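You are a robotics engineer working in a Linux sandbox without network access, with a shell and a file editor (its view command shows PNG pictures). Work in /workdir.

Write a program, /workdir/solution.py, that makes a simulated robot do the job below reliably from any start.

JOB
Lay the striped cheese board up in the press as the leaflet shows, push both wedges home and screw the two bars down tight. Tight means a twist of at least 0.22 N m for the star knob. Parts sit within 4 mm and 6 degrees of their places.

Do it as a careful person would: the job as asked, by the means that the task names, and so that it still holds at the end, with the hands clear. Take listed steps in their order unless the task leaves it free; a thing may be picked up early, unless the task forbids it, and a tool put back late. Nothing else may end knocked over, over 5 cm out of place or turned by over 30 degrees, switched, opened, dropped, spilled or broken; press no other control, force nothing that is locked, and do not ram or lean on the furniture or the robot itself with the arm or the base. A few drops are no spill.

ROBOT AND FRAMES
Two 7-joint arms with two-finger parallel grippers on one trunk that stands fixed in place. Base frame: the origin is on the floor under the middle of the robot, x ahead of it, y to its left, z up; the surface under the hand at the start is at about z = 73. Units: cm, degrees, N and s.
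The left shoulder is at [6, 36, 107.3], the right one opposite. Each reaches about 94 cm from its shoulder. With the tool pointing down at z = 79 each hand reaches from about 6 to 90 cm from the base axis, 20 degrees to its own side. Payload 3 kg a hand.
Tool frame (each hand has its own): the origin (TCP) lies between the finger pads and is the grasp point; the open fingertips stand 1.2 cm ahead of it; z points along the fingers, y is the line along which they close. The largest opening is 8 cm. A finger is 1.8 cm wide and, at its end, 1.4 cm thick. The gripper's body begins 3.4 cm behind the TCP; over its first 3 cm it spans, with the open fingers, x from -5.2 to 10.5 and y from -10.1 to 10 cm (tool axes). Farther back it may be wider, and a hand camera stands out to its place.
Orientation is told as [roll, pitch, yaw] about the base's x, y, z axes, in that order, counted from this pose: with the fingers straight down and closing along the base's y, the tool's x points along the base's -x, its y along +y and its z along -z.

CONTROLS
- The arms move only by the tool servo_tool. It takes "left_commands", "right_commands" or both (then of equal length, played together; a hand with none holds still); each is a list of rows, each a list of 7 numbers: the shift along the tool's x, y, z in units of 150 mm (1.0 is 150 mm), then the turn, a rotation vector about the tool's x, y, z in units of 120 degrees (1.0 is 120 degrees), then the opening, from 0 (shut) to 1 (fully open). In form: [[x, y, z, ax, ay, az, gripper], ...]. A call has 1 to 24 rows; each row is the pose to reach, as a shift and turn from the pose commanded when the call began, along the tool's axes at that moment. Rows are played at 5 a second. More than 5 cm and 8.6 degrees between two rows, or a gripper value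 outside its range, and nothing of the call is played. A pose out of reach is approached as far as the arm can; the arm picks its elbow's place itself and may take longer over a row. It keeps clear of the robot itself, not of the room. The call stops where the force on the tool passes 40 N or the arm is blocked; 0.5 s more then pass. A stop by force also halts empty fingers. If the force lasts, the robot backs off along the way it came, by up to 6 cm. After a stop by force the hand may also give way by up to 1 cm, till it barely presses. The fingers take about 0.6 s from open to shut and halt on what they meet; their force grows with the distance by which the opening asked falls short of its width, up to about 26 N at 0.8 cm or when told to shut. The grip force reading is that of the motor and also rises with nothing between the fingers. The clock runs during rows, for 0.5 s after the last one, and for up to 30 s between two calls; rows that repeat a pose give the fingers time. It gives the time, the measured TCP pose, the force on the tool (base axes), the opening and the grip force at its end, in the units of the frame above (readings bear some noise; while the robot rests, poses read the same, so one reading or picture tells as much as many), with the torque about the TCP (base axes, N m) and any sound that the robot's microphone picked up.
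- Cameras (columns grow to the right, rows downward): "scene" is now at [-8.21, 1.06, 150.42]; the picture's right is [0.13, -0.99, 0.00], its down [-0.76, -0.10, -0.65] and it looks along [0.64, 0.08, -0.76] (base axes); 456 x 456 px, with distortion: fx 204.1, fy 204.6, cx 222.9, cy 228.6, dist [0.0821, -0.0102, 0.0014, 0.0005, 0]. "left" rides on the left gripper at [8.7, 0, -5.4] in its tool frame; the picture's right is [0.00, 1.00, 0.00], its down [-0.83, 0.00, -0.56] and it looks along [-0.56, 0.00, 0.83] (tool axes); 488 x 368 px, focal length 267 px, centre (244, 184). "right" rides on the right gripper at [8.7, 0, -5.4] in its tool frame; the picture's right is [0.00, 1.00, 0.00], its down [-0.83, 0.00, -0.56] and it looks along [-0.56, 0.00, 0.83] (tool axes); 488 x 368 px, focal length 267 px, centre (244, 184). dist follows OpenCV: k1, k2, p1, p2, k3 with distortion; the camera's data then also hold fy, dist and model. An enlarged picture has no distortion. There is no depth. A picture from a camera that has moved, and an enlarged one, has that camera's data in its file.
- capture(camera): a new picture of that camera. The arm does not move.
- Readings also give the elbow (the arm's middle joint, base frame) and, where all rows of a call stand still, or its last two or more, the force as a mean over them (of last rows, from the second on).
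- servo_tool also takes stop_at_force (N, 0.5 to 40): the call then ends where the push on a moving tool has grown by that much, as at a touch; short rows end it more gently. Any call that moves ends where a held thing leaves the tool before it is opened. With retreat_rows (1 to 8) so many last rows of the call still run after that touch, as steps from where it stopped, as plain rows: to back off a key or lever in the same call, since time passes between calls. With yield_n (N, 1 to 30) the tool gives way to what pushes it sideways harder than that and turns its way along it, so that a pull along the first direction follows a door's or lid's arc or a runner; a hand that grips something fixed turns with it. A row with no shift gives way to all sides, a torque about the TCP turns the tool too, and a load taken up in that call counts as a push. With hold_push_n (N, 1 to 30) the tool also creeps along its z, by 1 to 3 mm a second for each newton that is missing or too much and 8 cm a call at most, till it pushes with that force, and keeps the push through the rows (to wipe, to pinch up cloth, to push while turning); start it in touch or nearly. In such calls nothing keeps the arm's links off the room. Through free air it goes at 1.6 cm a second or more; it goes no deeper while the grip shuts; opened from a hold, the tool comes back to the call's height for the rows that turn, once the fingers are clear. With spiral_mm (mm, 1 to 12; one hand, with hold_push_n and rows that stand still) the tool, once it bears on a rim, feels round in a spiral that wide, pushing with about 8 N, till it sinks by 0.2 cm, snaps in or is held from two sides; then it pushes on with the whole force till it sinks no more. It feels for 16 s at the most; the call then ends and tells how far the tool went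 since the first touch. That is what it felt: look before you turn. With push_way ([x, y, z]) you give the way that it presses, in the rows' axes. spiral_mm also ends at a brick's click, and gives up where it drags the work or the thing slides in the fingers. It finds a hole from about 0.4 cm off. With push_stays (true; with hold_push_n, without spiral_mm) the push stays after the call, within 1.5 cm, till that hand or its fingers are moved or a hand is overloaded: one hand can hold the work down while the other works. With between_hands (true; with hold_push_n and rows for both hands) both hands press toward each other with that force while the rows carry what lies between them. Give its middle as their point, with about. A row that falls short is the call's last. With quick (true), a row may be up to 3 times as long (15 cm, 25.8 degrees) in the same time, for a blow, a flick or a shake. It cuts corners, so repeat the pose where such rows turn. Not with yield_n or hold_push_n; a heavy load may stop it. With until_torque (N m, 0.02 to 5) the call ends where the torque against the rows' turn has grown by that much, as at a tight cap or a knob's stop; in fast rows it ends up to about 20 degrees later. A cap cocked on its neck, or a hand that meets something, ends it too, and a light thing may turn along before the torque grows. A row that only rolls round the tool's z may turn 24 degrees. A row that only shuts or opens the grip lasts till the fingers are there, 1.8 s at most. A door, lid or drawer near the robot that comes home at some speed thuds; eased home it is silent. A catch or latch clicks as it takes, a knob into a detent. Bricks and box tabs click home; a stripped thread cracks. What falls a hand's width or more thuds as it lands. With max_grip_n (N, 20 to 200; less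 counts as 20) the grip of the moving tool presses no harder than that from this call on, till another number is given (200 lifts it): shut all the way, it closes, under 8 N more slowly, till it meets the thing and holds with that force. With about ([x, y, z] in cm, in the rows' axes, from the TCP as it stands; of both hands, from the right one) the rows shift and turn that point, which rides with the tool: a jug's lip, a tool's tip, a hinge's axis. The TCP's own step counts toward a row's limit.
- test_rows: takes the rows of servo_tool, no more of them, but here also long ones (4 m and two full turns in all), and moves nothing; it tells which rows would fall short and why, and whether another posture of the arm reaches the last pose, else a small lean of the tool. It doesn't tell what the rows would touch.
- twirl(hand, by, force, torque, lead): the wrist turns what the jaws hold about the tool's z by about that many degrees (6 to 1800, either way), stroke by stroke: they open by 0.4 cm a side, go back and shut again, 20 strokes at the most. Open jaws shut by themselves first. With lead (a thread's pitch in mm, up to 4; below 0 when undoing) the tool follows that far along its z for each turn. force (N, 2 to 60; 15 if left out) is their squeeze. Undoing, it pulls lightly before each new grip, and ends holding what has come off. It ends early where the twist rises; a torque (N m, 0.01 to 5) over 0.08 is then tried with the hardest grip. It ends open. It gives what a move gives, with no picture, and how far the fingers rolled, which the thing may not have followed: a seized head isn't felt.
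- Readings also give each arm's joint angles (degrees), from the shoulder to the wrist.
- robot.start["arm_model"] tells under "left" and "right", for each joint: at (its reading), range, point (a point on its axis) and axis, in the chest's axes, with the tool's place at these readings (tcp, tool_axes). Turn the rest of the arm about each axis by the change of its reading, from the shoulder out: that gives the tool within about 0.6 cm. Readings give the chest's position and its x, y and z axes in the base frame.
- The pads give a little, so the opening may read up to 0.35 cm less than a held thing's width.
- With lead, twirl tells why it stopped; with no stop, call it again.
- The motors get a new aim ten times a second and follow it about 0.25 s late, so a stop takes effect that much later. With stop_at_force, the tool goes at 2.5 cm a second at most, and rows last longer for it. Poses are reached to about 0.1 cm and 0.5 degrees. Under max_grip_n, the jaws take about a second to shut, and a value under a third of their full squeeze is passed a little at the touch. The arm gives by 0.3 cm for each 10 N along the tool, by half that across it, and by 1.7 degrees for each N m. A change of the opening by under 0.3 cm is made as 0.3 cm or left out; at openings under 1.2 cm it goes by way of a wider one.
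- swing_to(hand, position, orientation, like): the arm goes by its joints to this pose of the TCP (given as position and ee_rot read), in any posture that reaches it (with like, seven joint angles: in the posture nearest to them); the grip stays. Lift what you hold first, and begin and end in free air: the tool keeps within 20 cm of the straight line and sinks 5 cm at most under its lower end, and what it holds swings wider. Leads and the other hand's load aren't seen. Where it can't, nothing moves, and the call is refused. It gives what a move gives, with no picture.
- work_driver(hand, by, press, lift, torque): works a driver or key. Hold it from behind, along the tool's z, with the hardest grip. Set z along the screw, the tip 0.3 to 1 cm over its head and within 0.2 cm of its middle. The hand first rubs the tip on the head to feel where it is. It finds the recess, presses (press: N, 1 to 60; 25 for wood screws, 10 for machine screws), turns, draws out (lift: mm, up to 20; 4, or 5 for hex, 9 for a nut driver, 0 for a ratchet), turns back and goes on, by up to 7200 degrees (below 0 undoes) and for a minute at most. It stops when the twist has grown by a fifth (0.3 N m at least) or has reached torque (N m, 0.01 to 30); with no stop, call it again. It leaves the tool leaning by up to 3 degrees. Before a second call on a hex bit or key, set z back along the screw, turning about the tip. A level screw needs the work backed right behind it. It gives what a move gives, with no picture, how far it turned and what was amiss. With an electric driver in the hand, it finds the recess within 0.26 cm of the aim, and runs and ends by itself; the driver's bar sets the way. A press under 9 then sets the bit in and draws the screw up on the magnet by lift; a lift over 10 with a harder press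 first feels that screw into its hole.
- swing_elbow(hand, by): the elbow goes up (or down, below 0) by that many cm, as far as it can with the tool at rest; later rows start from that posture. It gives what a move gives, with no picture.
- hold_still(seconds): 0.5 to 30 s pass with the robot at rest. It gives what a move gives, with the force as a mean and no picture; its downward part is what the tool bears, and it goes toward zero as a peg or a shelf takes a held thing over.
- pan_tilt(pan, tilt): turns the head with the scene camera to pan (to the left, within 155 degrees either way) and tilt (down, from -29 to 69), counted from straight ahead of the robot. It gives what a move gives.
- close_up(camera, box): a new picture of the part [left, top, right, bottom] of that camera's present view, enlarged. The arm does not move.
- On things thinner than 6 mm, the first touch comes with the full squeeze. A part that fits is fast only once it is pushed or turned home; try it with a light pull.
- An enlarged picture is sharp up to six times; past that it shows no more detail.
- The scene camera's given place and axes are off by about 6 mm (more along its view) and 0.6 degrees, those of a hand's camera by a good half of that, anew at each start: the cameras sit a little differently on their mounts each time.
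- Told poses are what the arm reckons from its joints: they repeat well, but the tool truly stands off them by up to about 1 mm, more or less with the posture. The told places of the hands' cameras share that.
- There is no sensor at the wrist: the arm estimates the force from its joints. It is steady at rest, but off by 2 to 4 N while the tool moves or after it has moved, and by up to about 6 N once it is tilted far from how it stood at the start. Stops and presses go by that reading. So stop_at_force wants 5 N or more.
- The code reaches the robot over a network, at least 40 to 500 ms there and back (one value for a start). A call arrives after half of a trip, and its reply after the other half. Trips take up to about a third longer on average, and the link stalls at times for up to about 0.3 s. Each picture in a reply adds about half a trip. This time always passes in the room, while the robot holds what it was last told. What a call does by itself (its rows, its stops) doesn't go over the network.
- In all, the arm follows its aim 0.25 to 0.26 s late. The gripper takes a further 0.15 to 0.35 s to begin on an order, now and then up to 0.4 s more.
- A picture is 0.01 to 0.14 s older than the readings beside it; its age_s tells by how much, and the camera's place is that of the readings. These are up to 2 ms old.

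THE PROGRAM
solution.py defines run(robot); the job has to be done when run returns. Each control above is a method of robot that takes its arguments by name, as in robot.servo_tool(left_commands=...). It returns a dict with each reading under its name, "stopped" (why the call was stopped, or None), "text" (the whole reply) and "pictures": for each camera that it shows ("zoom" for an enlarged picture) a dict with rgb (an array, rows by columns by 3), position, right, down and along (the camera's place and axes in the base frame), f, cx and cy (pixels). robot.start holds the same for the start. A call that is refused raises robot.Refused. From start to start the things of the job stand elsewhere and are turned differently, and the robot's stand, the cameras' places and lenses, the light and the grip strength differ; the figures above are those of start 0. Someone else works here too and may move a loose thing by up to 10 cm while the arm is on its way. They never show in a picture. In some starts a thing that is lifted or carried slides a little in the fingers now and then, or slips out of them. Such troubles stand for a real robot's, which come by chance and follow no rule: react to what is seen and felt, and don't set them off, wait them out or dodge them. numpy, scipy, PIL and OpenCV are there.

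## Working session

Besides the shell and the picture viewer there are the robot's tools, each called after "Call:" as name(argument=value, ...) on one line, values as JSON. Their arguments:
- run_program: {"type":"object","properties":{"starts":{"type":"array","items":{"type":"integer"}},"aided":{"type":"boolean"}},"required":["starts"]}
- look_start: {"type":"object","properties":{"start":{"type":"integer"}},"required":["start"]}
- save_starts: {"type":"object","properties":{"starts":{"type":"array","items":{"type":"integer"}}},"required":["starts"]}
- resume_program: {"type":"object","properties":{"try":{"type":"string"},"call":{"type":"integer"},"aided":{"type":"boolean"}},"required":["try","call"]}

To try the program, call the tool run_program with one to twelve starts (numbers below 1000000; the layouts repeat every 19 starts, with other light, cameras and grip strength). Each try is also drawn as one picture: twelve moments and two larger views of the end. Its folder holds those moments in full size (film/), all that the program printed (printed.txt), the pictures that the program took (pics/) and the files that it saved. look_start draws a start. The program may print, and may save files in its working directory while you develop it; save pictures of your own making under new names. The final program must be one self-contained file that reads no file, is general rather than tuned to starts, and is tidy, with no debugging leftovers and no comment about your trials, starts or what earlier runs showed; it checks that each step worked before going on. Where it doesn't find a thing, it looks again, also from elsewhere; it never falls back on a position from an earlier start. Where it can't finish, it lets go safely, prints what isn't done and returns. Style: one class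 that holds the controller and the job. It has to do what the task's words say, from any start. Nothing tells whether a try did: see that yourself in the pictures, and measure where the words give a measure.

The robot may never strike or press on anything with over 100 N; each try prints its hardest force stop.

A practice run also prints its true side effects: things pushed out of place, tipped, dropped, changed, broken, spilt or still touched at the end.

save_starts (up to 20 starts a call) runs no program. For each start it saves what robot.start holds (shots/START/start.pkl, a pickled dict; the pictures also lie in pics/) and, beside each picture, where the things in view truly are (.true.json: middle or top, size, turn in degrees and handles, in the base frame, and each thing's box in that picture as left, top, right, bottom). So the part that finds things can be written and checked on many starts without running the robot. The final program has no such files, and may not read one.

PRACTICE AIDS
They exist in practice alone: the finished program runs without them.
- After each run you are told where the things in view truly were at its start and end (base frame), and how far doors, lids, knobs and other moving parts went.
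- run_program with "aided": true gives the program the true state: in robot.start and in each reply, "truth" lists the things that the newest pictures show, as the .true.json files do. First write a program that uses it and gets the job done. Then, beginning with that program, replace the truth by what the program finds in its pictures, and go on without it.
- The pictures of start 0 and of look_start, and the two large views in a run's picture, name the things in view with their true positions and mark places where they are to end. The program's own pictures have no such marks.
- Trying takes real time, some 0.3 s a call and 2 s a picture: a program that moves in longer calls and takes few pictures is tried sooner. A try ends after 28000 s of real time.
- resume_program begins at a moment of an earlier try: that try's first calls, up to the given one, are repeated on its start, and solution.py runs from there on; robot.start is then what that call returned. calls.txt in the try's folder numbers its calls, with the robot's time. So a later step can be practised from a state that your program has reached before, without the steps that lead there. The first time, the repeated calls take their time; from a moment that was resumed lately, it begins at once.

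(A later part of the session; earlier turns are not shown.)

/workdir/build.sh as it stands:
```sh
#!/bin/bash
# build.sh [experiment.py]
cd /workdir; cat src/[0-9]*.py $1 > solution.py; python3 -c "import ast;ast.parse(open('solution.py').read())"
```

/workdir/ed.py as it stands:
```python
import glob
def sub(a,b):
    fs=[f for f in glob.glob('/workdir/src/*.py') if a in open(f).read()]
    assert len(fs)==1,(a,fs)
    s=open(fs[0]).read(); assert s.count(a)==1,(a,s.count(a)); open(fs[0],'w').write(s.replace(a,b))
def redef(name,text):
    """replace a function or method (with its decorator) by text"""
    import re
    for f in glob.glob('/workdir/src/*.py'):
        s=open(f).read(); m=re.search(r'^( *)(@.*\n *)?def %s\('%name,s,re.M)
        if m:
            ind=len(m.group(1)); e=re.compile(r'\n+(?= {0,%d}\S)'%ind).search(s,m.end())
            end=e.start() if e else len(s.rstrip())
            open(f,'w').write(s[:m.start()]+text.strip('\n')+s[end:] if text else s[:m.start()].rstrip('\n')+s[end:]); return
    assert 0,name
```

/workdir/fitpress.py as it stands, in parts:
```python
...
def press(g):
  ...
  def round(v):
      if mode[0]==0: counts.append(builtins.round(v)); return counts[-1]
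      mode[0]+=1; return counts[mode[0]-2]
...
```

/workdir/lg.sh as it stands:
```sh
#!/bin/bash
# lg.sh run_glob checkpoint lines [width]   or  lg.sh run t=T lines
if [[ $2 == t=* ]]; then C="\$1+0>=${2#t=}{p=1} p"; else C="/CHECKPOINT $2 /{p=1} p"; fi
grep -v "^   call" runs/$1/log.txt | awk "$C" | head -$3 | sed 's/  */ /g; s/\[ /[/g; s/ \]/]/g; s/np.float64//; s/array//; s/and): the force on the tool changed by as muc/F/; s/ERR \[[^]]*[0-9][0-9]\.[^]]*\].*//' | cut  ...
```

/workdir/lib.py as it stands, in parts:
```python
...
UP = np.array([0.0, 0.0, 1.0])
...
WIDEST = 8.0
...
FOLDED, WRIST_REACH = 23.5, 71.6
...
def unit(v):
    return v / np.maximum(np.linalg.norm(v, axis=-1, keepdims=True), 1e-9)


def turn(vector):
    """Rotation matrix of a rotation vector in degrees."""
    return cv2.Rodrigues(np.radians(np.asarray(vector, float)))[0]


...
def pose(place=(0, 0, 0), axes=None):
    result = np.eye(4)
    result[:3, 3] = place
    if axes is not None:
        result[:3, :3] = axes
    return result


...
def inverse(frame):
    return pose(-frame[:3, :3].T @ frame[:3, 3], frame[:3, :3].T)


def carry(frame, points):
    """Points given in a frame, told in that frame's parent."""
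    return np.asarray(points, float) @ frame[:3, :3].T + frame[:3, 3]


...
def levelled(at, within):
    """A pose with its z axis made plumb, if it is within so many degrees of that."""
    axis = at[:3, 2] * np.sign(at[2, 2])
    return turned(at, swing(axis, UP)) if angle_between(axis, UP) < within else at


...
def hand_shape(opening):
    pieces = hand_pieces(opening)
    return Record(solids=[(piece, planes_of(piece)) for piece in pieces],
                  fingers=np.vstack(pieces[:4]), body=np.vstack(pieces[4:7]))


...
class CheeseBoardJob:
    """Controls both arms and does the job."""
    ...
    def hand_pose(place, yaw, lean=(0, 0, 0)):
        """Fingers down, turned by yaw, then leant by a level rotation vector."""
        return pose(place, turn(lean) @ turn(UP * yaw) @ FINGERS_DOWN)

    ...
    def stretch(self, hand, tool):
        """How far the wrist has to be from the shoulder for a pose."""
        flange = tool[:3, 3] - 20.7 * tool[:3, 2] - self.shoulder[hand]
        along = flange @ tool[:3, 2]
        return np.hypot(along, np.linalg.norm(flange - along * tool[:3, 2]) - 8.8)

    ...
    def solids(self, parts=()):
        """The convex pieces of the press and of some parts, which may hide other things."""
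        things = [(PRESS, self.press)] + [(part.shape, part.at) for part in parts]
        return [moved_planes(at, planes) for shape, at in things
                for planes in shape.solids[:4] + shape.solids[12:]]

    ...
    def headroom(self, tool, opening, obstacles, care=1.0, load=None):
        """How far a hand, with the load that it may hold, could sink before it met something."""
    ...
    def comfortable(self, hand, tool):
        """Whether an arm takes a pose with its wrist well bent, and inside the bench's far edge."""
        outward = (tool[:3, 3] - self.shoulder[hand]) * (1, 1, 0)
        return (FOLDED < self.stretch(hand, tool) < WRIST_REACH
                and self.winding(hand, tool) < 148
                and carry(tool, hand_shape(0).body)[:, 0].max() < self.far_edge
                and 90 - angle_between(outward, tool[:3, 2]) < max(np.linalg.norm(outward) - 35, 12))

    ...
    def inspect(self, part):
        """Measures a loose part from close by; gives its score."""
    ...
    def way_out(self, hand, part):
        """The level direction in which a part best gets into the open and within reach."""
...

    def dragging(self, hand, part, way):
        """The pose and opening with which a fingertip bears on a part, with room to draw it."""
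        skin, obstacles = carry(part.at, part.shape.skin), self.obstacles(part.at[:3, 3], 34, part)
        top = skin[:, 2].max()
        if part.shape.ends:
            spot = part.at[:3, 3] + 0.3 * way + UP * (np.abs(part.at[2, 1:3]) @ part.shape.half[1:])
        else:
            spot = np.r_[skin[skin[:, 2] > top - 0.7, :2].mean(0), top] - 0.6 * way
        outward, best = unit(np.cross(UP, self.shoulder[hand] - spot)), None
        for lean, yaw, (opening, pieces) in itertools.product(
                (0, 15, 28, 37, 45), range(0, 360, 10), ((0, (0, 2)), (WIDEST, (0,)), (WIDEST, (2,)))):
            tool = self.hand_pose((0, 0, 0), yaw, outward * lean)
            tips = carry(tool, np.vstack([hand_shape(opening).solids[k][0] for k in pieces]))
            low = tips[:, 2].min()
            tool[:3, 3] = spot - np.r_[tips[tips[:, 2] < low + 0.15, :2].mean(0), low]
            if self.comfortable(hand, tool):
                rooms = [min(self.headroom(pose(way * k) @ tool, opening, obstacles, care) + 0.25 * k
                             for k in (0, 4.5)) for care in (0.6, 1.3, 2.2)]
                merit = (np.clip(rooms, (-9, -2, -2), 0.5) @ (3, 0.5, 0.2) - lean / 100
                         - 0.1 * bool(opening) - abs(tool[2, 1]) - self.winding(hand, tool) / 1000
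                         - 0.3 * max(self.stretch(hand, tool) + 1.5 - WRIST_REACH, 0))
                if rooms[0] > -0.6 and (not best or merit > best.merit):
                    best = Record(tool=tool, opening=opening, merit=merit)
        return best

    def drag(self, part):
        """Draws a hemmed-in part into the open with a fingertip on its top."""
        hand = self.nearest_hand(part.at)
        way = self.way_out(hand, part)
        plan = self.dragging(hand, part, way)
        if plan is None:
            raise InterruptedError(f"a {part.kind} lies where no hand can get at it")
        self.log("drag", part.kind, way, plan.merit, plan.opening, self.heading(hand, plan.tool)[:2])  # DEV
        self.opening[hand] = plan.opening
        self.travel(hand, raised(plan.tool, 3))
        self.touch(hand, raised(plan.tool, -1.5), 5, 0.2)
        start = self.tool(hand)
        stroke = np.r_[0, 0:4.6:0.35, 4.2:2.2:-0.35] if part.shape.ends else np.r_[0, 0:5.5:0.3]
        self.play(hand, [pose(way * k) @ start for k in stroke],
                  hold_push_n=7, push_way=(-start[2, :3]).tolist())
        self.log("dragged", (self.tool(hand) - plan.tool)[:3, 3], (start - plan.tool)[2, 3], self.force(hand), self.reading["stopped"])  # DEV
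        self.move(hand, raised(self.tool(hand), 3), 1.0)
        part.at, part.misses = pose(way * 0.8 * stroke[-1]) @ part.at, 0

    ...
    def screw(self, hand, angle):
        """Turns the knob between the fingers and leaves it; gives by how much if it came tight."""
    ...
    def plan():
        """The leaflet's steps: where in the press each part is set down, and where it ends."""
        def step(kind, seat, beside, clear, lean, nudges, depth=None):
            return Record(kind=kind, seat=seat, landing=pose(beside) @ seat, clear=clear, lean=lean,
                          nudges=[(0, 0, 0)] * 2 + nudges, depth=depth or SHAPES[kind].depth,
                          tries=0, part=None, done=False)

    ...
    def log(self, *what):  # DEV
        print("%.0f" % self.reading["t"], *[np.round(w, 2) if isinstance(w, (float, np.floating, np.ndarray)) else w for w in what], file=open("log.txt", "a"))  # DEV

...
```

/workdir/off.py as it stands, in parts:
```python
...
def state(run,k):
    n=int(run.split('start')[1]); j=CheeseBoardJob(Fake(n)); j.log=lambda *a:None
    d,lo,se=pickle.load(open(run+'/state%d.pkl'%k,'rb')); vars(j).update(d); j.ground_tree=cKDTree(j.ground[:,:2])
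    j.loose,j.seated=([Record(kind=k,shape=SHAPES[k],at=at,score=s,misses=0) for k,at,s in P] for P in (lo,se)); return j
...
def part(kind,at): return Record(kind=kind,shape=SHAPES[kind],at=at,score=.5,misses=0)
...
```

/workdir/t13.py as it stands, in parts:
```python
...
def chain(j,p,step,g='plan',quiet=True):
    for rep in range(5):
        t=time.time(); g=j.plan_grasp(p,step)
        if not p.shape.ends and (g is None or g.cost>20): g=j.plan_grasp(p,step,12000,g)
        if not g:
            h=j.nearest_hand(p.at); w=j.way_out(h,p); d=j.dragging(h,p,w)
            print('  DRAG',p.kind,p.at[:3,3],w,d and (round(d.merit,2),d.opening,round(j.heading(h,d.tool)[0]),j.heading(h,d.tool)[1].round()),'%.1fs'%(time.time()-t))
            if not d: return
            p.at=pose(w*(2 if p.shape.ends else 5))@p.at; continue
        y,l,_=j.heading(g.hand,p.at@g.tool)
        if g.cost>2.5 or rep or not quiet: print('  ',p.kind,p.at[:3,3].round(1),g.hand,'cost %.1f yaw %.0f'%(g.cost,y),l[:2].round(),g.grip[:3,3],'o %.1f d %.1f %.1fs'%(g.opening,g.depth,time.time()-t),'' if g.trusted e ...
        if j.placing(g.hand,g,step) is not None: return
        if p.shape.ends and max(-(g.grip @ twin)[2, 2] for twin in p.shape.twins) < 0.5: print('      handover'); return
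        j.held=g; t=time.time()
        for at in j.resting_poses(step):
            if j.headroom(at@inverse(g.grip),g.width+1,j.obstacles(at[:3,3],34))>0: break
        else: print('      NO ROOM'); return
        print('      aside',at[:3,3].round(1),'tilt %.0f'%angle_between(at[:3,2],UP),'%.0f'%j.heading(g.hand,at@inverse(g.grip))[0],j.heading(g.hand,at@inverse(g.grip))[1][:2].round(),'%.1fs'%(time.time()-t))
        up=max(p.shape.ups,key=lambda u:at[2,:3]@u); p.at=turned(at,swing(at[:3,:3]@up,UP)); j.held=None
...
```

```bash
cd /workdir && cat > p5.py <<'E'
from ed import *
redef('dragging','''
    def dragging(self, hand, part, way):
        """The pose and opening with which a fingertip bears on a part, with room to draw it."""
        skin, obstacles = carry(part.at, part.shape.skin), self.obstacles(part.at[:3, 3], 34, part)
        top = np.r_[skin[skin[:, 2] > skin[:, 2].max() - 0.7, :2].mean(0), skin[:, 2].max()]
        if part.shape.ends:
            top = part.at[:3, 3] + UP * (np.abs(part.at[2, 1:3]) @ part.shape.half[1:])
        outward, best = unit(np.cross(UP, self.shoulder[hand] - top)), None
        for lean, askew, yaw, behind, (opening, pieces) in itertools.product(
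                (0, 15, 28, 37, 45), (0, -18, 18), range(0, 360, 12),
                (-0.3,) if part.shape.ends else (0.7, 0, -0.7),
                ((0, (0, 2)), (WIDEST, (0,)), (WIDEST, (2,)))):
            tool = self.hand_pose((0, 0, 0), yaw, turn(UP * askew) @ outward * lean)
            tips = carry(tool, np.vstack([hand_shape(opening).solids[k][0] for k in pieces]))
            low = tips[:, 2].min()
            tool[:3, 3] = top - behind * way - np.r_[tips[tips[:, 2] < low + 0.15, :2].mean(0), low]
            cost = (lean / 100 + 0.1 * bool(opening) + 0.5 * abs(tool[2, 1]) - 0.7 * behind
                    + 0.3 * max(self.stretch(hand, tool) + 1.5 - WRIST_REACH, 0))
            if best and best.cost <= cost or not self.comfortable(hand, tool):
                continue
            for care, weight in ((0.5, 3), (1.2, 0.5), (2.2, 0.2)):
                room = min(self.headroom(pose(way * k) @ tool, opening, obstacles, care) + k / 4
                           for k in (0, 4.5))
                cost += weight * np.clip(0.5 - room, 0, 2.5)
            if cost < (best.cost if best else 6):
                best = Record(tool=tool, opening=opening, cost=cost)
        return best
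''')
sub('plan.merit','plan.cost')
E
python3 p5.py; sed -i 's/d.merit/d.cost/' t13.py; cat > t41.py <<'E'
from t13 import *
for run,k in (('runs/021_start11',15),('runs/018_start5',0),('runs/021_start9',15)):
    j=state(run,k); p=max([p for p in j.loose if p.kind=='knob'],key=lambda p:p.at[0,3]-.3*p.at[1,3]*(p.at[1,3]>0)-50*(p.at[1,3]<0)); j.loose=[p]; p.at=levelled(p.at,10)
    C=j.clutter; print(j.press[:3,3],[ (x,np.sort(C[(abs(C[:,0]-x)<1.5)&(C[:,1]<40)&(C[:,2]>77),1])[-3:].round(1).tolist()) for x in (83,86,89,92,95)])
    w=j.way_out('left',p); d=j.dragging('left',p,w); print(d and (d.tool[:3,3]-p.at[:3,3],j.stretch('left',d.tool)))
    chain(j,p,j.plan()[17],quiet=False)
E
python3 t41.py
```

```text
[66.09  6.29 76.9 ] [(83, [27.4, 27.6, 27.8]), (86, [27.5, 27.5, 27.5]), (89, [27.4, 27.4, 27.5]), (92, [26.1, 26.3, 27.2]), (95, [23.6, 23.6, 23.6])]
(array([0.08, 0.96, 2.91]), np.float64(71.01083538648079))
  DRAG knob [94.09 32.95 75.27] [-0.71  0.71  0.  ] (np.float64(3.17), 0, -108, array([ -1., -37.,   0.])) 13.1s
   knob [90.6 36.5 75.3] left cost 18.6 yaw -41 [-16. -18.] [0.09 0.   0.68] o 5.3 d 1.5 1.6s 
      aside [62.  28.  75.4] tilt 0 -60 [-21. -12.] 0.1s
   knob [62.  28.  75.4] left cost 0.0 yaw -60 [-0. -0.] [-0.   0.   0.7] o 5.0 d 1.5 0.1s 
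[66.24  6.2  76.96] [(83, [27.4, 27.5, 27.8]), (86, [27.4, 27.4, 27.9]), (89, [27.2, 27.4, 27.5]), (92, [26.2, 26.2, 27.2]), (95, [23.6, 23.7, 23.7])]
(array([-0.13,  0.53,  3.01]), np.float64(70.66362463512273))
  DRAG knob [94.33 32.96 75.27] [-0.71  0.71  0.  ] (np.float64(3.14), 0, -72, array([-15., -42.,   0.])) 12.2s
   knob [90.8 36.5 75.3] left cost 18.3 yaw -50 [-23. -25.] [-0.41  0.    1.07] o 5.8 d 1.5 4.1s untrusted
      aside [52.  28.  75.4] tilt 6 -90 [-27.   0.] 0.1s
   knob [52.  28.  75.4] left cost 0.1 yaw -30 [-0.  0.] [0.  0.  0.7] o 5.0 d 1.5 0.1s 
[66.03  6.59 76.95] [(83, [27.3, 27.3, 27.7]), (86, [27.1, 27.1, 27.1]), (89, [27.0, 27.0, 27.3]), (92, [26.0, 27.1, 27.2]), (95, [23.5, 23.5, 23.5])]
(array([ 0.83, -0.48,  3.02]), np.float64(71.1631034115097))
  DRAG knob [94.02 36.12 75.54] [-0.71  0.71  0.  ] (np.float64(0.57), 0, -72, array([-14., -43.,   0.])) 8.3s
   knob [90.5 39.7 75.5] left cost 13.7 yaw 1 [  0. -24.] [0.09 0.   0.68] o 5.0 d 1.5 0.7s 
      aside [60.  36.  75.6] tilt 0 -60 [-21. -12.] 0.1s
   knob [60.  36.  75.6] left cost 1.2 yaw -120 [-0. -0.] [-0.  -0.   0.7] o 5.0 d 1.5 0.1s 
```

```bash
cd /workdir; cat > x.py <<'E'
WANTED = lambda job, step: step.kind == "knob"
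TIME_CAP = 1300
def _finish(self, hand, part, step):
    if self.held: self.screw(hand, 150)
    part.at = self.press @ step.landing; step.part = part; self.seated.append(part); step.done = True
    self.inspect(part); self.log("on stud", carry(inverse(self.press), part.at[:3, 3]))
CheeseBoardJob.finish = _finish
E
./build.sh x.py; python3 lint.py
```

```text
unused ['__init__']
long [498, 626, 789, 976, 1020, 1073, 1167, 1188, 1326, 1689, 2002]
```

Call:
run_program(starts=[5,9,11,1], aided=true)

```text
start 5: the program ran to its end; ended at 829 s after 370 calls; force stops 0; side effects: none; picture: runs/022_start5/film.png
truly, at the start (base frame, cm): brown hardwood strip middle [68.5, 23.8, 75.3], turned -91.0 degrees; cream hardwood strip middle [68.8, -20.6, 75.3], turned -89.0 degrees; red hardwood strip middle [69.1, 33.0, 75.3], turned -90.0 degrees; cream hardwood strip middle [43.1, 36.6, 74.1], turned 169.0 degrees; orange hardwood strip middle [68.8, -11.4, 75.3], turned -89.0 degrees; brown hardwood strip middle [69.1, -25.2, 75.3], turned -90.0 degrees; orange hardwood strip middle [68.5, 42.2, 75.3], turned -91.0 degrees; cream hardwood strip middle [68.8, -16.0, 75.3], turned -89.0 degrees; red hardwood strip middle [69.1, -29.8, 75.3], turned -90.0 degrees; cream hardwood strip middle [72.0, 50.8, 75.3], turned -89.0 degrees; brown hardwood strip middle [68.8, 37.6, 75.3], turned -89.0 degrees; oak wedge middle [93.8, -26.0, 76.5], turned 54.0 degrees; oak wedge middle [85.4, -37.0, 76.5], turned -139.0 degrees; clamping bar middle [53.0, 36.2, 75.4], turned -90.0 degrees; clamping bar middle [53.0, -23.8, 75.4], turned -90.0 degrees; star knob middle [94.4, 32.9, 75.3], turned -26.0 degrees
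truly, at the end (base frame, cm): brown hardwood strip middle [68.5, 23.8, 75.3], turned -91.0 degrees; cream hardwood strip middle [68.8, -20.6, 75.3], turned -89.0 degrees; red hardwood strip middle [67.1, 33.0, 75.3], turned -89.0 degrees; cream hardwood strip middle [43.1, 36.6, 74.1], turned 169.0 degrees; orange hardwood strip middle [68.8, -11.4, 75.3], turned -89.0 degrees; brown hardwood strip middle [69.1, -25.2, 75.3], turned -90.0 degrees; orange hardwood strip middle [68.5, 42.2, 75.3], turned -91.0 degrees; cream hardwood strip middle [68.8, -16.0, 75.3], turned -89.0 degrees; red hardwood strip middle [69.1, -29.8, 75.3], turned -90.0 degrees; cream hardwood strip middle [72.0, 50.8, 75.3], turned -89.0 degrees; brown hardwood strip middle [68.8, 37.8, 75.3], turned -88.0 degrees; oak wedge middle [93.8, -26.0, 76.5], turned 54.0 degrees; oak wedge middle [85.4, -37.0, 76.5], turned -138.0 degrees; clamping bar middle [53.0, 36.2, 75.4], turned -90.0 degrees; clamping bar middle [53.0, -23.8, 75.4], turned -90.0 degrees; star knob middle [57.9, -5.9, 83.1], turned 1.0 degrees
Trying again: the knob is not where it was

start 9: the program ran to its end; ended at 886 s after 482 calls; force stops 0; side effects: none; picture: runs/022_start9/film.png
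truly, at the start (base frame, cm): brown hardwood strip middle [68.5, 23.8, 75.3], turned -91.0 degrees; cream hardwood strip middle [68.8, -20.6, 75.3], turned -89.0 degrees; red hardwood strip middle [69.1, 33.0, 75.3], turned -90.0 degrees; cream hardwood strip middle [68.5, 28.4, 75.3], turned -91.0 degrees; orange hardwood strip middle [68.8, -11.4, 75.3], turned -89.0 degrees; brown hardwood strip middle [69.1, -25.2, 75.3], turned -90.0 degrees; orange hardwood strip middle [68.5, 42.2, 75.3], turned -91.0 degrees; cream hardwood strip middle [68.8, -16.0, 75.3], turned -89.0 degrees; red hardwood strip middle [63.1, -31.2, 75.3], turned -79.0 degrees; cream hardwood strip middle [46.2, 36.0, 74.1], turned 6.0 degrees; brown hardwood strip middle [68.8, 37.6, 75.3], turned -89.0 degrees; oak wedge middle [83.7, -23.4, 76.5], turned -78.0 degrees; oak wedge middle [85.1, -31.2, 76.5], turned 168.0 degrees; clamping bar middle [53.0, 36.2, 75.4], turned -90.0 degrees; clamping bar middle [43.2, -15.7, 74.7], turned 107.0 degrees; star knob middle [83.3, 49.3, 75.3], turned -45.0 degrees
truly, at the end (base frame, cm): brown hardwood strip middle [68.5, 23.8, 75.3], turned -91.0 degrees; cream hardwood strip middle [68.8, -20.6, 75.3], turned -89.0 degrees; orange hardwood strip middle [68.8, -11.4, 75.3], turned -89.0 degrees; brown hardwood strip middle [69.1, -25.2, 75.3], turned -90.0 degrees; cream hardwood strip middle [68.8, -16.0, 75.3], turned -89.0 degrees; red hardwood strip middle [63.1, -31.2, 75.3], turned -79.0 degrees; oak wedge middle [83.7, -23.4, 76.5], turned -78.0 degrees; oak wedge middle [85.1, -31.2, 76.5], turned 168.0 degrees; clamping bar middle [43.2, -15.7, 74.7], turned 107.0 degrees; star knob middle [74.5, 18.4, 83.2], turned -60.0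 degrees; star knob middle [58.3, -6.2, 83.1], turned -60.0 degrees; star knob middle [74.7, -6.0, 83.1], turned 1.0 degrees; scrap tray middle [51.2, -45.0, 74.1], turned -90.0 degrees; clogged filter middle [59.5, -45.0, 74.7], turned -90.0 degrees; baffle nut middle [69.0, -45.0, 83.3], turned -90.0 degrees; trap bowl middle [69.0, -45.0, 82.8], turned -90.0 degrees
Trying again: the knob is not where it was

start 11: the program ran to its end; ended at 759 s after 359 calls; force stops 0; side effects: none; picture: runs/022_start11/film.png
truly, at the start (base frame, cm): brown hardwood strip middle [68.5, 23.8, 75.3], turned -91.0 degrees; cream hardwood strip middle [68.8, -20.6, 75.3], turned -89.0 degrees; red hardwood strip middle [69.1, 33.0, 75.3], turned -90.0 degrees; cream hardwood strip middle [68.5, 28.4, 75.3], turned -91.0 degrees; orange hardwood strip middle [68.8, -11.4, 75.3], turned -89.0 degrees; brown hardwood strip middle [69.1, -25.2, 75.3], turned -90.0 degrees; orange hardwood strip middle [68.5, 42.2, 75.3], turned -91.0 degrees; cream hardwood strip middle [68.8, -16.0, 75.3], turned -89.0 degrees; red hardwood strip middle [68.8, -31.4, 75.3], turned -105.0 degrees; cream hardwood strip middle [68.5, 46.8, 75.3], turned -91.0 degrees; brown hardwood strip middle [68.8, 37.6, 75.3], turned -89.0 degrees; oak wedge middle [87.3, -36.2, 76.5], turned 44.0 degrees; oak wedge middle [85.1, -23.0, 76.5], turned -3.0 degrees; clamping bar middle [46.9, 35.5, 75.2], turned 113.0 degrees; clamping bar middle [46.2, -16.4, 75.0], turned -102.0 degrees; star knob middle [91.9, 41.5, 75.3], turned 98.0 degrees
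truly, at the end (base frame, cm): brown hardwood strip middle [68.5, 23.8, 75.3], turned -91.0 degrees; cream hardwood strip middle [68.8, -20.6, 75.3], turned -89.0 degrees; red hardwood strip middle [68.2, 33.0, 75.3], turned -90.0 degrees; cream hardwood strip middle [68.5, 28.4, 75.3], turned -91.0 degrees; orange hardwood strip middle [68.8, -11.4, 75.3], turned -89.0 degrees; brown hardwood strip middle [69.1, -25.2, 75.3], turned -90.0 degrees; orange hardwood strip middle [68.5, 42.2, 75.3], turned -91.0 degrees; cream hardwood strip middle [68.8, -16.0, 75.3], turned -89.0 degrees; red hardwood strip middle [68.8, -31.4, 75.3], turned -105.0 degrees; cream hardwood strip middle [68.5, 46.8, 75.3], turned -91.0 degrees; brown hardwood strip middle [68.7, 37.8, 75.3], turned -88.0 degrees; oak wedge middle [87.3, -36.2, 76.5], turned 44.0 degrees; oak wedge middle [85.1, -23.0, 76.5], turned -3.0 degrees; clamping bar middle [46.9, 35.5, 75.2], turned 113.0 degrees; clamping bar middle [46.1, -16.4, 75.0], turned -102.0 degrees; star knob middle [74.5, -5.9, 83.1], turned -180.0 degrees

start 1: the program ran to its end; ended at 1066 s after 486 calls; force stops 0; side effects: none; picture: runs/022_start1/film.png
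truly, at the start (base frame, cm): brown hardwood strip middle [68.5, 23.8, 75.3], turned -91.0 degrees; cream hardwood strip middle [68.8, -20.6, 75.3], turned -89.0 degrees; red hardwood strip middle [69.1, 33.0, 75.3], turned -90.0 degrees; cream hardwood strip middle [68.5, 28.4, 75.3], turned -91.0 degrees; orange hardwood strip middle [68.8, -11.4, 75.3], turned -89.0 degrees; brown hardwood strip middle [69.1, -25.2, 75.3], turned -90.0 degrees; orange hardwood strip middle [68.5, 42.2, 75.3], turned -91.0 degrees; cream hardwood strip middle [68.8, -16.0, 75.3], turned -89.0 degrees; red hardwood strip middle [69.1, -29.8, 75.3], turned -90.0 degrees; cream hardwood strip middle [44.8, 39.2, 74.9], turned 140.0 degrees; brown hardwood strip middle [68.8, 37.6, 75.3], turned -89.0 degrees; oak wedge middle [94.4, -26.0, 76.5], turned 87.0 degrees; oak wedge middle [84.7, -30.9, 76.5], turned -138.0 degrees; clamping bar middle [46.4, 13.9, 75.1], turned 72.0 degrees; clamping bar middle [53.1, -34.9, 75.4], turned 173.0 degrees; star knob middle [92.5, 43.4, 75.3], turned 87.0 degrees
truly, at the end (base frame, cm): brown hardwood strip middle [68.5, 23.8, 75.3], turned -91.0 degrees; cream hardwood strip middle [68.8, -20.6, 75.3], turned -89.0 degrees; red hardwood strip middle [69.1, 33.0, 75.3], turned -90.0 degrees; cream hardwood strip middle [68.5, 28.4, 75.3], turned -91.0 degrees; orange hardwood strip middle [68.8, -11.4, 75.3], turned -89.0 degrees; brown hardwood strip middle [69.1, -25.2, 75.3], turned -90.0 degrees; orange hardwood strip middle [68.1, 42.5, 75.3], turned -90.0 degrees; cream hardwood strip middle [68.8, -16.0, 75.3], turned -89.0 degrees; red hardwood strip middle [69.1, -29.8, 75.3], turned -90.0 degrees; cream hardwood strip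 middle [44.8, 39.2, 74.9], turned 140.0 degrees; brown hardwood strip middle [68.8, 37.6, 75.3], turned -89.0 degrees; oak wedge middle [94.4, -26.0, 76.5], turned 87.0 degrees; oak wedge middle [84.7, -30.9, 76.5], turned -138.0 degrees; clamping bar middle [46.4, 13.9, 75.1], turned 72.0 degrees; clamping bar middle [53.1, -34.9, 75.4], turned 173.0 degrees; star knob middle [58.1, 18.4, 83.2], turned -123.0 degrees
Trying again: the knob is not where it was
Trying again: the fingers find no room round the knob
Trying again: the fingers missed the knob
Trying again: the fingers find no room round the knob
Trying again: the fingers find no room round the knob
Trying again: the knob is not where it was
```

```bash
cd /workdir; ./lg.sh 022_start5 0 200 150 | grep -v "joints\|load\|STEP\|straight" | head -70; for r in 9 11 1; do grep -h "pulled\|on stud\|TROUBLE\|drag\|searching" runs/022_start$r/log.txt | cut -c1-100; echo; done
```

```text
169 CHECKPOINT 0 call 126
219 inspected knob [91.83 40.7 75.29] [1. 0.05 0.] [-0. -0. 1.] 0.75 ERR [-2.57 7.8 -0.01] yaw -26.0 tilt 0
230 last look left [0.02 -0. 0.] 0.54 cost 15.17 rot [-0.1, 34.8, -177.2] grip [-0.13 -0. 0.66]
237 closed 3.49 3.56 [-0.07 -0.03 0.07]
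239 put aside [42. 20. 74.09] [-0. -0. 1.] ((-90.00000000000001), ([35.33, -0. , 0.]))
262 inspected knob [41.9 20.01 74.16] [-0. 1. 0.] [-0. -0. 1.] 0.71 
267 last look left [0.02 0.03 -0.] 0.58 cost 0.05 rot [0.0, -0.1, -89.9] grip [0. 0. 0.7]
273 closed 3.49 3.56 [0.04 0.01 0.06]
278 aim left [-0.01 0.01 -0.] 0.17 0.71 True
285 down 0.05 [0.03 0.05] [-1.5 0.8 1.] nd): the force on the tool changed by as much
289 started [0.14 -0.09 -0.06] [7.8 -1.7 3.5] None
290 eased [7.2 -3.2 1.4]
293 pulled True [-0.15 0.13 0.] [0.9 -1. -0.3] stopped in row 9 (left hFh as was asked; the commanded pose now lies on the row's line, as far along as
308 twirl 150.0 [8.07 12.38 7.07] 43.9 None
322 inspected knob [74.25 18.62 83.14] [0.88 0.48 -0.] [0. -0. 1.] 0.81 
322 on stud [8.04 12.38 6.2]
322 CHECKPOINT 1 call 176
339 inspected knob [69.83 -37.31 75.39] [0.8 0.6 0.] [-0. 0. 1.] 0.53 
348 last look right [0.02 -0. 0.] 0.65 cost 15.33 rot [0.0, 11.9, 37.0] grip [-0.05 0. 0.69]
356 closed 3.49 3.56 [-0.04 -0.01 -0.02]
357 put aside [42. -24. 74.03] [-0. -0. 1.] ((60.0), ([-10.44, 6.03, 0.]))
378 inspected knob [41.94 -23.97 74.21] [0.5 0.86 0.] [-0. 0. 1.] 0.63 
384 last look right [0.04 -0.03 -0.] 0.67 cost 0.01 rot [0.0, 0.0, 59.6] grip [0. 0. 0.7]
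391 closed 3.49 3.56 [-0.04 -0.01 0.01]
397 aim right [-0.04 0.21 0.] 0.36 0.75 True
403 down 0.02 [-0.02 -0.03] [-0.5 -0.3 0.1] F
408 started [0. 0.15 -0.05] [-1.2 -0.7 6.7] None
409 eased [4.4 1.6 2.8]
412 pulled True [-0.08 -0.07 -0.01] [-1.3 -0.6 -0.3] stopped in row 10 (right hFh as was asked; the commanded pose now lies on the row's line, as far 
427 twirl 150.0 [8.18 -12.31 6.95] -3.1 None
437 inspected knob [74.37 -5.85 83.2] [0.87 -0.5 -0.] [0. -0. 1.] 0.81 
437 on stud [8.09 -12.33 6.25]
437 CHECKPOINT 2 call 224
452 inspected knob [91.4 47.61 75.33] [0.6 0.8 0.] [-0. 0. 1.] 0.73 
462 last look left [0.05 0.01 -0.] 0.67 cost 19.7 rot [-0.1, 34.9, -142.1] grip [-0.35 0. 1.34]
470 closed 3.46 3.56 [0.03 -0.06 0.03]
471 put aside [42. 20. 74.09] [0. 0. 1.] ((-90.00000000000003), ([35., -0., 0.]))
492 inspected knob [41.98 20.03 74.14] [-0.26 0.97 -0.] [-0. 0. 1.] 0.67 
497 last look left [-0.01 0.01 -0.] 0.66 cost 0.13 rot [-0.2, -0.3, -14.9] grip [-0. -0. 0.7]
504 closed 3.49 3.56 [0.08 -0. 0.06]
509 aim left [-0.03 -0.09 -0.] 0.38 0.74 True
516 down -0.06 [-0.04 -0.03] [1.2 0.5 0.9] nd): the force on the tool changed by as much
520 started [0.01 -0.02 -0.04] [-1.1 -1. 6.1] None
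521 eased [0.8 -1.7 3.2]
523 pulled True [0. 0. 0.] [0.7 -0.6 1.1] stopped in row 6 (left hFh as was asked; the commanded pose now lies on the row's line, as far along as the 
539 twirl 150.0 [-8.25 12.22 6.94] 37.4 None
553 inspected knob [57.81 18.48 83.1] [0.87 -0.5 -0.] [0. -0. 1.] 0.77 
553 on stud [-8.28 12.19 6.16]
553 CHECKPOINT 3 call 274
562 inspected knob [94.32 32.92 75.28] [1. 0.08 0.] [-0. 0. 1.] 0.73 ERR [-0.08 0.02 -0.02] yaw -26.0 tilt 0
562 drag knob [-0.87 0.5 0.] 3.28 0 ((-84.00000000000003), ([-12.65, -34.77, 0.]))
590 dragged [-4.65 2.65 -1.6] 0.16 [0.3 0.5 0.8] None
600 inspected knob [93.18 33.28 75.56] [-0.44 -0.89 -0.1] [-0.73 0.3 0.61] 0.67 ERR [-0.02 -0.02 -0.04] yaw -35.0 tilt 53
600 drag knob [-0.87 0.5 0.] 1.23 8.0 ((-120.00000000000001), ([-5.1 , -14.11, 0.]))
629 dragged [-4.68 2.73 -0.74] -0.29 [1.4 -0.6 0.8] None
638 inspected knob [89.97 34.9 75.35] [1. 0.1 0.] [0. -0. -1.] 0.74 ERR [-0.03 0. 0.05] yaw 155.0 tilt 180
650 last look left [0.02 0.02 -0.] 0.71 cost 40.78 rot [0.1, -34.9, -54.3] grip [-0.13 -0. 0.88]
657 closed 3.46 3.56 [-0.01 0.02 0.02]
659 put aside [42. 0. 74.98] [-0. 1. -0.05] ((-90.00000000000003), ([51.67, 0. , -0.]))
690 inspected knob [41.81 -0.1 74.88] [0.88 0. -0.47] [0. 1. 0.] 0.63 ERR [-0.09 -0.1 0.08] yaw 180.0 tilt 90
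704 last look right [0.04 0.06 -0.] 0.34 cost 19.35 rot [-0.1, 52.3, 104.8] grip [-0.19 0. 0.62]
704 TROUBLE the knob is not where it was
712 inspected knob [41.82 -0.08 74.89] [0.88 -0. -0.47] [0. 1. 0.] 0.63 ERR [-0.08 -0.08 0.09] yaw 180.0 tilt 90
724 last look right [0.06 0.03 -0.] 0.34 cost 19.69 rot [0.0, 51.8, 89.6] grip [-0.33 0. 0.9]
731 closed 3.49 3.56 [-0.03 0.03 -0.02]
732 put aside [40. 16. 74.18] [0. 0.1 0.99] ((90.0), ([31.19, -0. , 0.]))
757 inspected knob [40.06 15.73 74.11] [0.88 0.47 0.] [-0.01 0. 1.] 0.7 ERR [-0.04 0.03 0.01] yaw -122.0 tilt 0
762 last look left [0.04 0.01 0.] 0.57 cost 0.04 rot [-0.3, -0.1, -91.9] grip [-0. -0. 0.7]
770 closed 3.49 3.56 [-0.05 0.02 0.06]
776 aim left [-0.06 0.08 -0.] 0.37 0.76 True
221 pulled True [ 0.    0.18 -0.06] [ 1.5 -0.2 -1.7] stopped in row 2 (left hand): the force on the 
250 on stud [ 8.14 12.31  6.46]
298 pulled False [-0.07  0.16  0.63] [-0.4 -1.9 -1.8] None
317 pulled False [-0.05  0.11  0.53] [ 0.4 -1.  -0.5] None
371 pulled True [-0.02 -0.01  0.  ] [-1.8 -1.2  0.9] stopped in row 8 (right hand): the force on the
395 on stud [  8.32 -12.3    6.26]
482 pulled True [0.04 0.02 0.  ] [-2.9  2.4 -0.5] stopped in row 6 (left hand): the force on the too
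512 on stud [-8.3  12.33  6.42]
576 TROUBLE the knob is not where it was
591 searching knob left
669 searching knob right
717 searching knob left
847 pulled True [0. 0. 0.] [0.4 1.5 0.6] stopped in row 6 (left hand): the force on the tool changed
879 on stud [ -8.12 -11.99   6.27]

256 pulled True [-0.07  0.07 -0.02] [-2.4 -1.   0.4] stopped in row 8 (left hand): the force on the 
284 on stud [ 8.15 12.24  6.12]
378 pulled True [-0.01  0.    0.  ] [ 0.4 -3.2  1.4] stopped in row 8 (right hand): the force on the
403 on stud [  8.2  -12.35   6.29]
498 pulled True [0. 0. 0.] [-1.5 -1.  -0.5] stopped in row 4 (left hand): the force on the tool chan
527 on stud [-8.27 12.26  6.19]
535 drag knob [-0.71  0.71  0.  ] 3.09 0 (np.float64(-72.0), array([-15.38, -42.29,   0.  ]))
568 dragged [-3.72  3.68 -0.98] 0.23 [ 2.8 -4.3  6.6] None
576 drag knob [-0.71  0.71  0.  ] 0.78 8.0 (np.float64(-120.00000000000001), array([ -0.44, -14.99, 
601 dragged [-3.75  3.81 -0.48] -0.03 [-0.5 -0.2  3.9] None
729 pulled True [0. 0. 0.] [-0.9 -1.7  1.8] stopped in row 5 (right hand): the force on the tool cha
754 on stud [ -8.26 -12.3    6.28]

185 TROUBLE the knob is not where it was
197 searching knob left
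299 pulled True [-0.02  0.    0.  ] [-1.6  0.  -0.1] stopped in row 7 (left hand): the force on the 
327 on stud [ 8.17 12.28  6.25]
410 pulled True [-0.04 -0.03  0.  ] [-1.6 -0.9  0.4] stopped in row 8 (right hand): the force on the
434 on stud [  8.17 -12.26   6.21]
510 pulled True [-0.02 -0.02  0.01] [-1.9  0.9  0.4] stopped in row 6 (left hand): the force on the 
538 on stud [-8.19 12.28  6.28]
547 drag knob [-0.71  0.71  0.  ] 2.61 8.0 (np.float64(59.999999999999964), array([ -0.82, -14.98,  
587 dragged [-3.6   3.52 -0.01] 0.08 [ 2.2 -6.3  6.9] None
595 drag knob [-0.71  0.71  0.  ] 1.33 8.0 (np.float64(-72.00000000000003), array([-15.87, -42.11,  
635 dragged [-3.78  3.82 -1.43] -0.18 [ 1.2 -0.6 -1.2] None
668 TROUBLE the fingers find no room round the knob
703 TROUBLE the fingers missed the knob
736 TROUBLE the fingers find no room round the knob
744 drag knob [-0.87  0.5   0.  ] 0.22 8.0 (np.float64(-72.00000000000003), array([-12.21, -34.93,  
782 dragged [-4.54  2.67 -0.23] -0.14 [ 6.4 -2.7  7.7] None
814 TROUBLE the fingers find no room round the knob
902 TROUBLE the knob is not where it was
1037 pulled True [0. 0. 0.] [-1.8  0.5  0.5] stopped in row 6 (right hand): the force on the tool ch
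1061 on stud [ -8.2  -12.26   6.2 ]
```

```bash
cd /workdir && ./lg.sh 022_start9 t=200 200 130 | grep -v "joints\|STEP\|straight\|closed\|eased" | awk '$1<400 || ($1>550 && $1<800)' | sed 's/stopped in \(row [0-9]*\).*/\1/'; echo; ./lg.sh 022_start1 t=540 200 150 | grep -v "joints\|STEP\|straight\|eased\|load" | awk '$1<1000'
```

```text
204 load 3.5 [0.56 0.43 0.28 0.55] [0. -0.01 -0.04] [0. -0.74 0.] ERR [0.01 -0.14 0.25] yaw -45.0 tilt 0
209 load 3.5 [0.63 0.61 0.48 0.36] [0.03 0.01 0.03] [0. 0.29 0.] ERR [-0.11 -0.08 0.24] yaw -151.0 tilt 1
209 aim left [-0.03 -0.41 0.] -0.2 0.62 False
215 down 0.16 [0.01 -0.07] [0.5 -0.3 -0.3] nd): the force on the tool changed by as much
219 started [-0.01 -0.04 0.01] [-0.8 -1.7 3.4] None
221 pulled True [0. 0.18 -0.06] [1.5 -0.2 -1.7] row 2
237 twirl 150.0 [8.19 12.39 7.13] 40.8 None
250 inspected knob [74.46 18.18 83.39] [0.86 -0.5 0.] [0. 0. 1.] 0.79 ERR [-0.04 -0.12 0.19] yaw -60.0 tilt 0
250 on stud [8.14 12.31 6.46]
250 CHECKPOINT 1 call 158
264 inspected knob [77.83 -35.89 75.38] [0.78 0.63 0.] [-0. -0. 1.] 0.58 
272 last look right [-0.02 -0. 0.] 0.62 cost 1.13 rot [-0.2, 0.1, 98.3] grip [0. 0. 0.7]
280 load 3.49 [0.66 0.35 0.34 0.31] [-0.02 0.02 -0.05] [0. -0.78 -0.] 
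284 load 3.49 [0.68 0.65 0.32 0.31] [0.03 0. 0.03] [-0. 0.09 0.] 
284 aim right [0.02 0.44 0.] -0.09 0.76 False
290 down 0.13 [0.02 0.04] [1.1 0.3 1.6] F
294 started [0.01 -0.26 -0.04] [-2. -4.7 4.1] None
298 pulled False [-0.07 0.16 0.63] [-0.4 -1.9 -1.8] None
304 load 3.49 [0.63 0.64 0.24 0.49] [0.05 0.01 -0.02] [-0. 3.8 0.] 
304 aim right [-0. 0.01 0.] -0.1 0.77 True
309 down 0.15 [0.02 0.02] [0. -1.3 0.9] F
313 started [-0.02 -0.23 -0.02] [-3. -3.3 7.] None
317 pulled False [-0.05 0.11 0.53] [0.4 -1. -0.5] None
323 load 3.49 [0.6 0.61 0.43 0.22] [0.08 -0. -0.01] [-0. 3.59 0.] 
323 aim right [-0. -0. 0.] -0.1 0.8 True
323 put aside [54. -24. 75.42] [0. 0. 1.] ((59.999999999999986), ([5.81, -3.36, 0.]))
340 inspected knob [54.03 -23.91 75.43] [1. 0.02 -0.] [0. 0. 1.] 0.46 
346 last look right [0.01 -0. -0.] 0.55 cost 0.15 rot [-0.1, 0.1, 1.4] grip [0. 0. 0.7]
355 load 3.49 [0.58 0.25 0.58 0.17] [-0.01 0.01 -0.01] [-0. -0.43 0.] 
358 load 3.49 [0.71 0.71 0.29 0.23] [0.01 0.01 0.01] [0. -0.01 -0.] 
358 aim right [0.01 0.02 0.] -0.08 0.79 True
364 down 0.2 [-0.01 -0.01] [-0.7 -1.1 0.9] F
368 started [0. 0. -0.04] [-2.2 -1.9 7.2] None
371 pulled True [-0.02 -0.01 0.] [-1.8 -1.2 0.9] row 8
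386 twirl 150.0 [8.3 -12.31 7.13] -8.8 None
395 inspected knob [74.61 -5.95 83.19] [0.87 -0.49 0.] [0. 0. 1.] 0.8 
395 on stud [8.32 -12.3 6.26]
395 CHECKPOINT 2 call 228
568 inspected knob [33.79 8.08 74.33] [-0.63 0.78 0.01] [0.01 -0. 1.] 0.58 
576 last look left [-0.01 0. -0.] 0.03 cost 0.05 rot [-0.3, -0.1, -110.9] grip [0. -0. 0.7]
576 TROUBLE the knob is not where it was
582 inspected knob [33.85 9.11 74.93] [-0.87 0.5 -0.] [-0. 0. 1.] 0.03 
591 searching knob left
669 inspected knob [101.55 31.24 75.4] [0.28 0.96 0.] [0.74 -0.22 0.63] 0.23 
669 searching knob right
717 searching knob left
782 found knob [30.91 14.41 74.28] 11 0 0.64

547 inspected knob [91.59 31.33 75.38] [0.99 0.15 -0.] [0. -0. 1.] 0.65 
547 drag knob [-0.71 0.71 0.] 2.61 8.0 ((59.999999999999964), ([-0.82, -14.98, 0.]))
587 dragged [-3.6 3.52 -0.01] 0.08 [2.2 -6.3 6.9] None
595 inspected knob [90.98 32.34 75.61] [-0.39 -0.79 0.47] [-0.49 0.61 0.62] 0.62 
595 drag knob [-0.71 0.71 0.] 1.33 8.0 ((-72.00000000000003), ([-15.87, -42.11, 0.]))
635 dragged [-3.78 3.82 -1.43] -0.18 [1.2 -0.6 -1.2] None
643 inspected knob [88.33 35.36 75.45] [0.99 0.15 0.] [0. 0. -1.] 0.66 
662 last look left [-0.04 0.02 -0.] 0.61 cost 59.36 rot [9.6, -12.9, -50.3] grip [-0.16 -0. 0.45]
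668 TROUBLE the fingers find no room round the knob
674 inspected knob [88.35 35.37 75.46] [0.99 0.15 0.] [0. 0. -1.] 0.65 
693 last look left [-0.05 0.11 -0.] 0.53 cost 51.09 rot [9.4, -32.0, -82.2] grip [-0.69 -0. 1.22]
699 closed 0.0 3.56 [-0.02 -0.03 0.12]
703 TROUBLE the fingers missed the knob
709 inspected knob [88.57 34.19 75.45] [0.93 -0.36 0.] [0. -0. -1.] 0.64 
730 last look left [-0.03 0.01 0.] 0.52 cost 62.65 rot [6.6, 5.1, -119.7] grip [0.64 0. 0.38]
736 TROUBLE the fingers find no room round the knob
744 inspected knob [88.58 34.19 75.39] [0.93 -0.36 0.] [0. -0. -1.] 0.65 
744 drag knob [-0.87 0.5 0.] 0.22 8.0 ((-72.00000000000003), ([-12.21, -34.93, 0.]))
782 dragged [-4.54 2.67 -0.23] -0.14 [6.4 -2.7 7.7] None
790 inspected knob [83.93 36.83 75.43] [0.93 -0.36 0.] [0. -0. -1.] 0.64 
808 last look left [-0.02 -0.01 -0.] 0.62 cost 58.0 rot [10.0, -1.0, -21.0] grip [0.29 0. 0.34]
814 TROUBLE the fingers find no room round the knob
819 inspected knob [83.93 36.85 75.44] [0.94 -0.35 0.] [0. -0. -1.] 0.65 
842 last look left [-0.05 0.04 -0.] 0.64 cost 61.81 rot [1.6, -20.2, -66.4] grip [0.21 -0. 0.17]
848 closed 3.47 3.56 [-0.02 0.05 0.07]
849 put aside [36. -8. 73.99] [0. 0. -1.] ((-180.0), ([-0. , 20.66, 0.]))
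877 inspected knob [35.91 -8.08 74.18] [-0.63 -0.78 -0.] [-0. 0. -1.] 0.66 
902 last look right [0.06 -0.1 -0.] 0.31 cost 38.64 rot [0.0, -23.8, 110.5] grip [-0.19 0. 0.43]
902 TROUBLE the knob is not where it was
915 inspected knob [35.89 -8.11 74.17] [-0.63 -0.78 -0.] [0. -0. -1.] 0.69 
936 last look right [0.06 0.02 0.] 0.69 cost 39.94 rot [0.0, 43.9, 110.9] grip [0.16 0. 0.9]
941 closed 3.43 3.56 [0.03 -0.02 -0.05]
942 put aside [52. -18. 76.49] [-0. 0.99 -0.16] ((90.0), ([36.85, 0. , -0.]))
968 inspected knob [51.78 -19.37 75.6] [-0.93 -0.24 0.29] [0.01 0.77 0.64] 0.59 
977 last look right [0.03 -0. -0.] 0.6 cost 18.76 rot [-0.3, 12.0, 89.0] grip [-0.19 -0. 0.62]
983 closed 3.47 3.56 [0.01 -0.04 0.01]
984 put aside [52. -16. 75.61] [-0. 0.1 0.99] ((90.0), ([31.82, 0. , -0.]))
```

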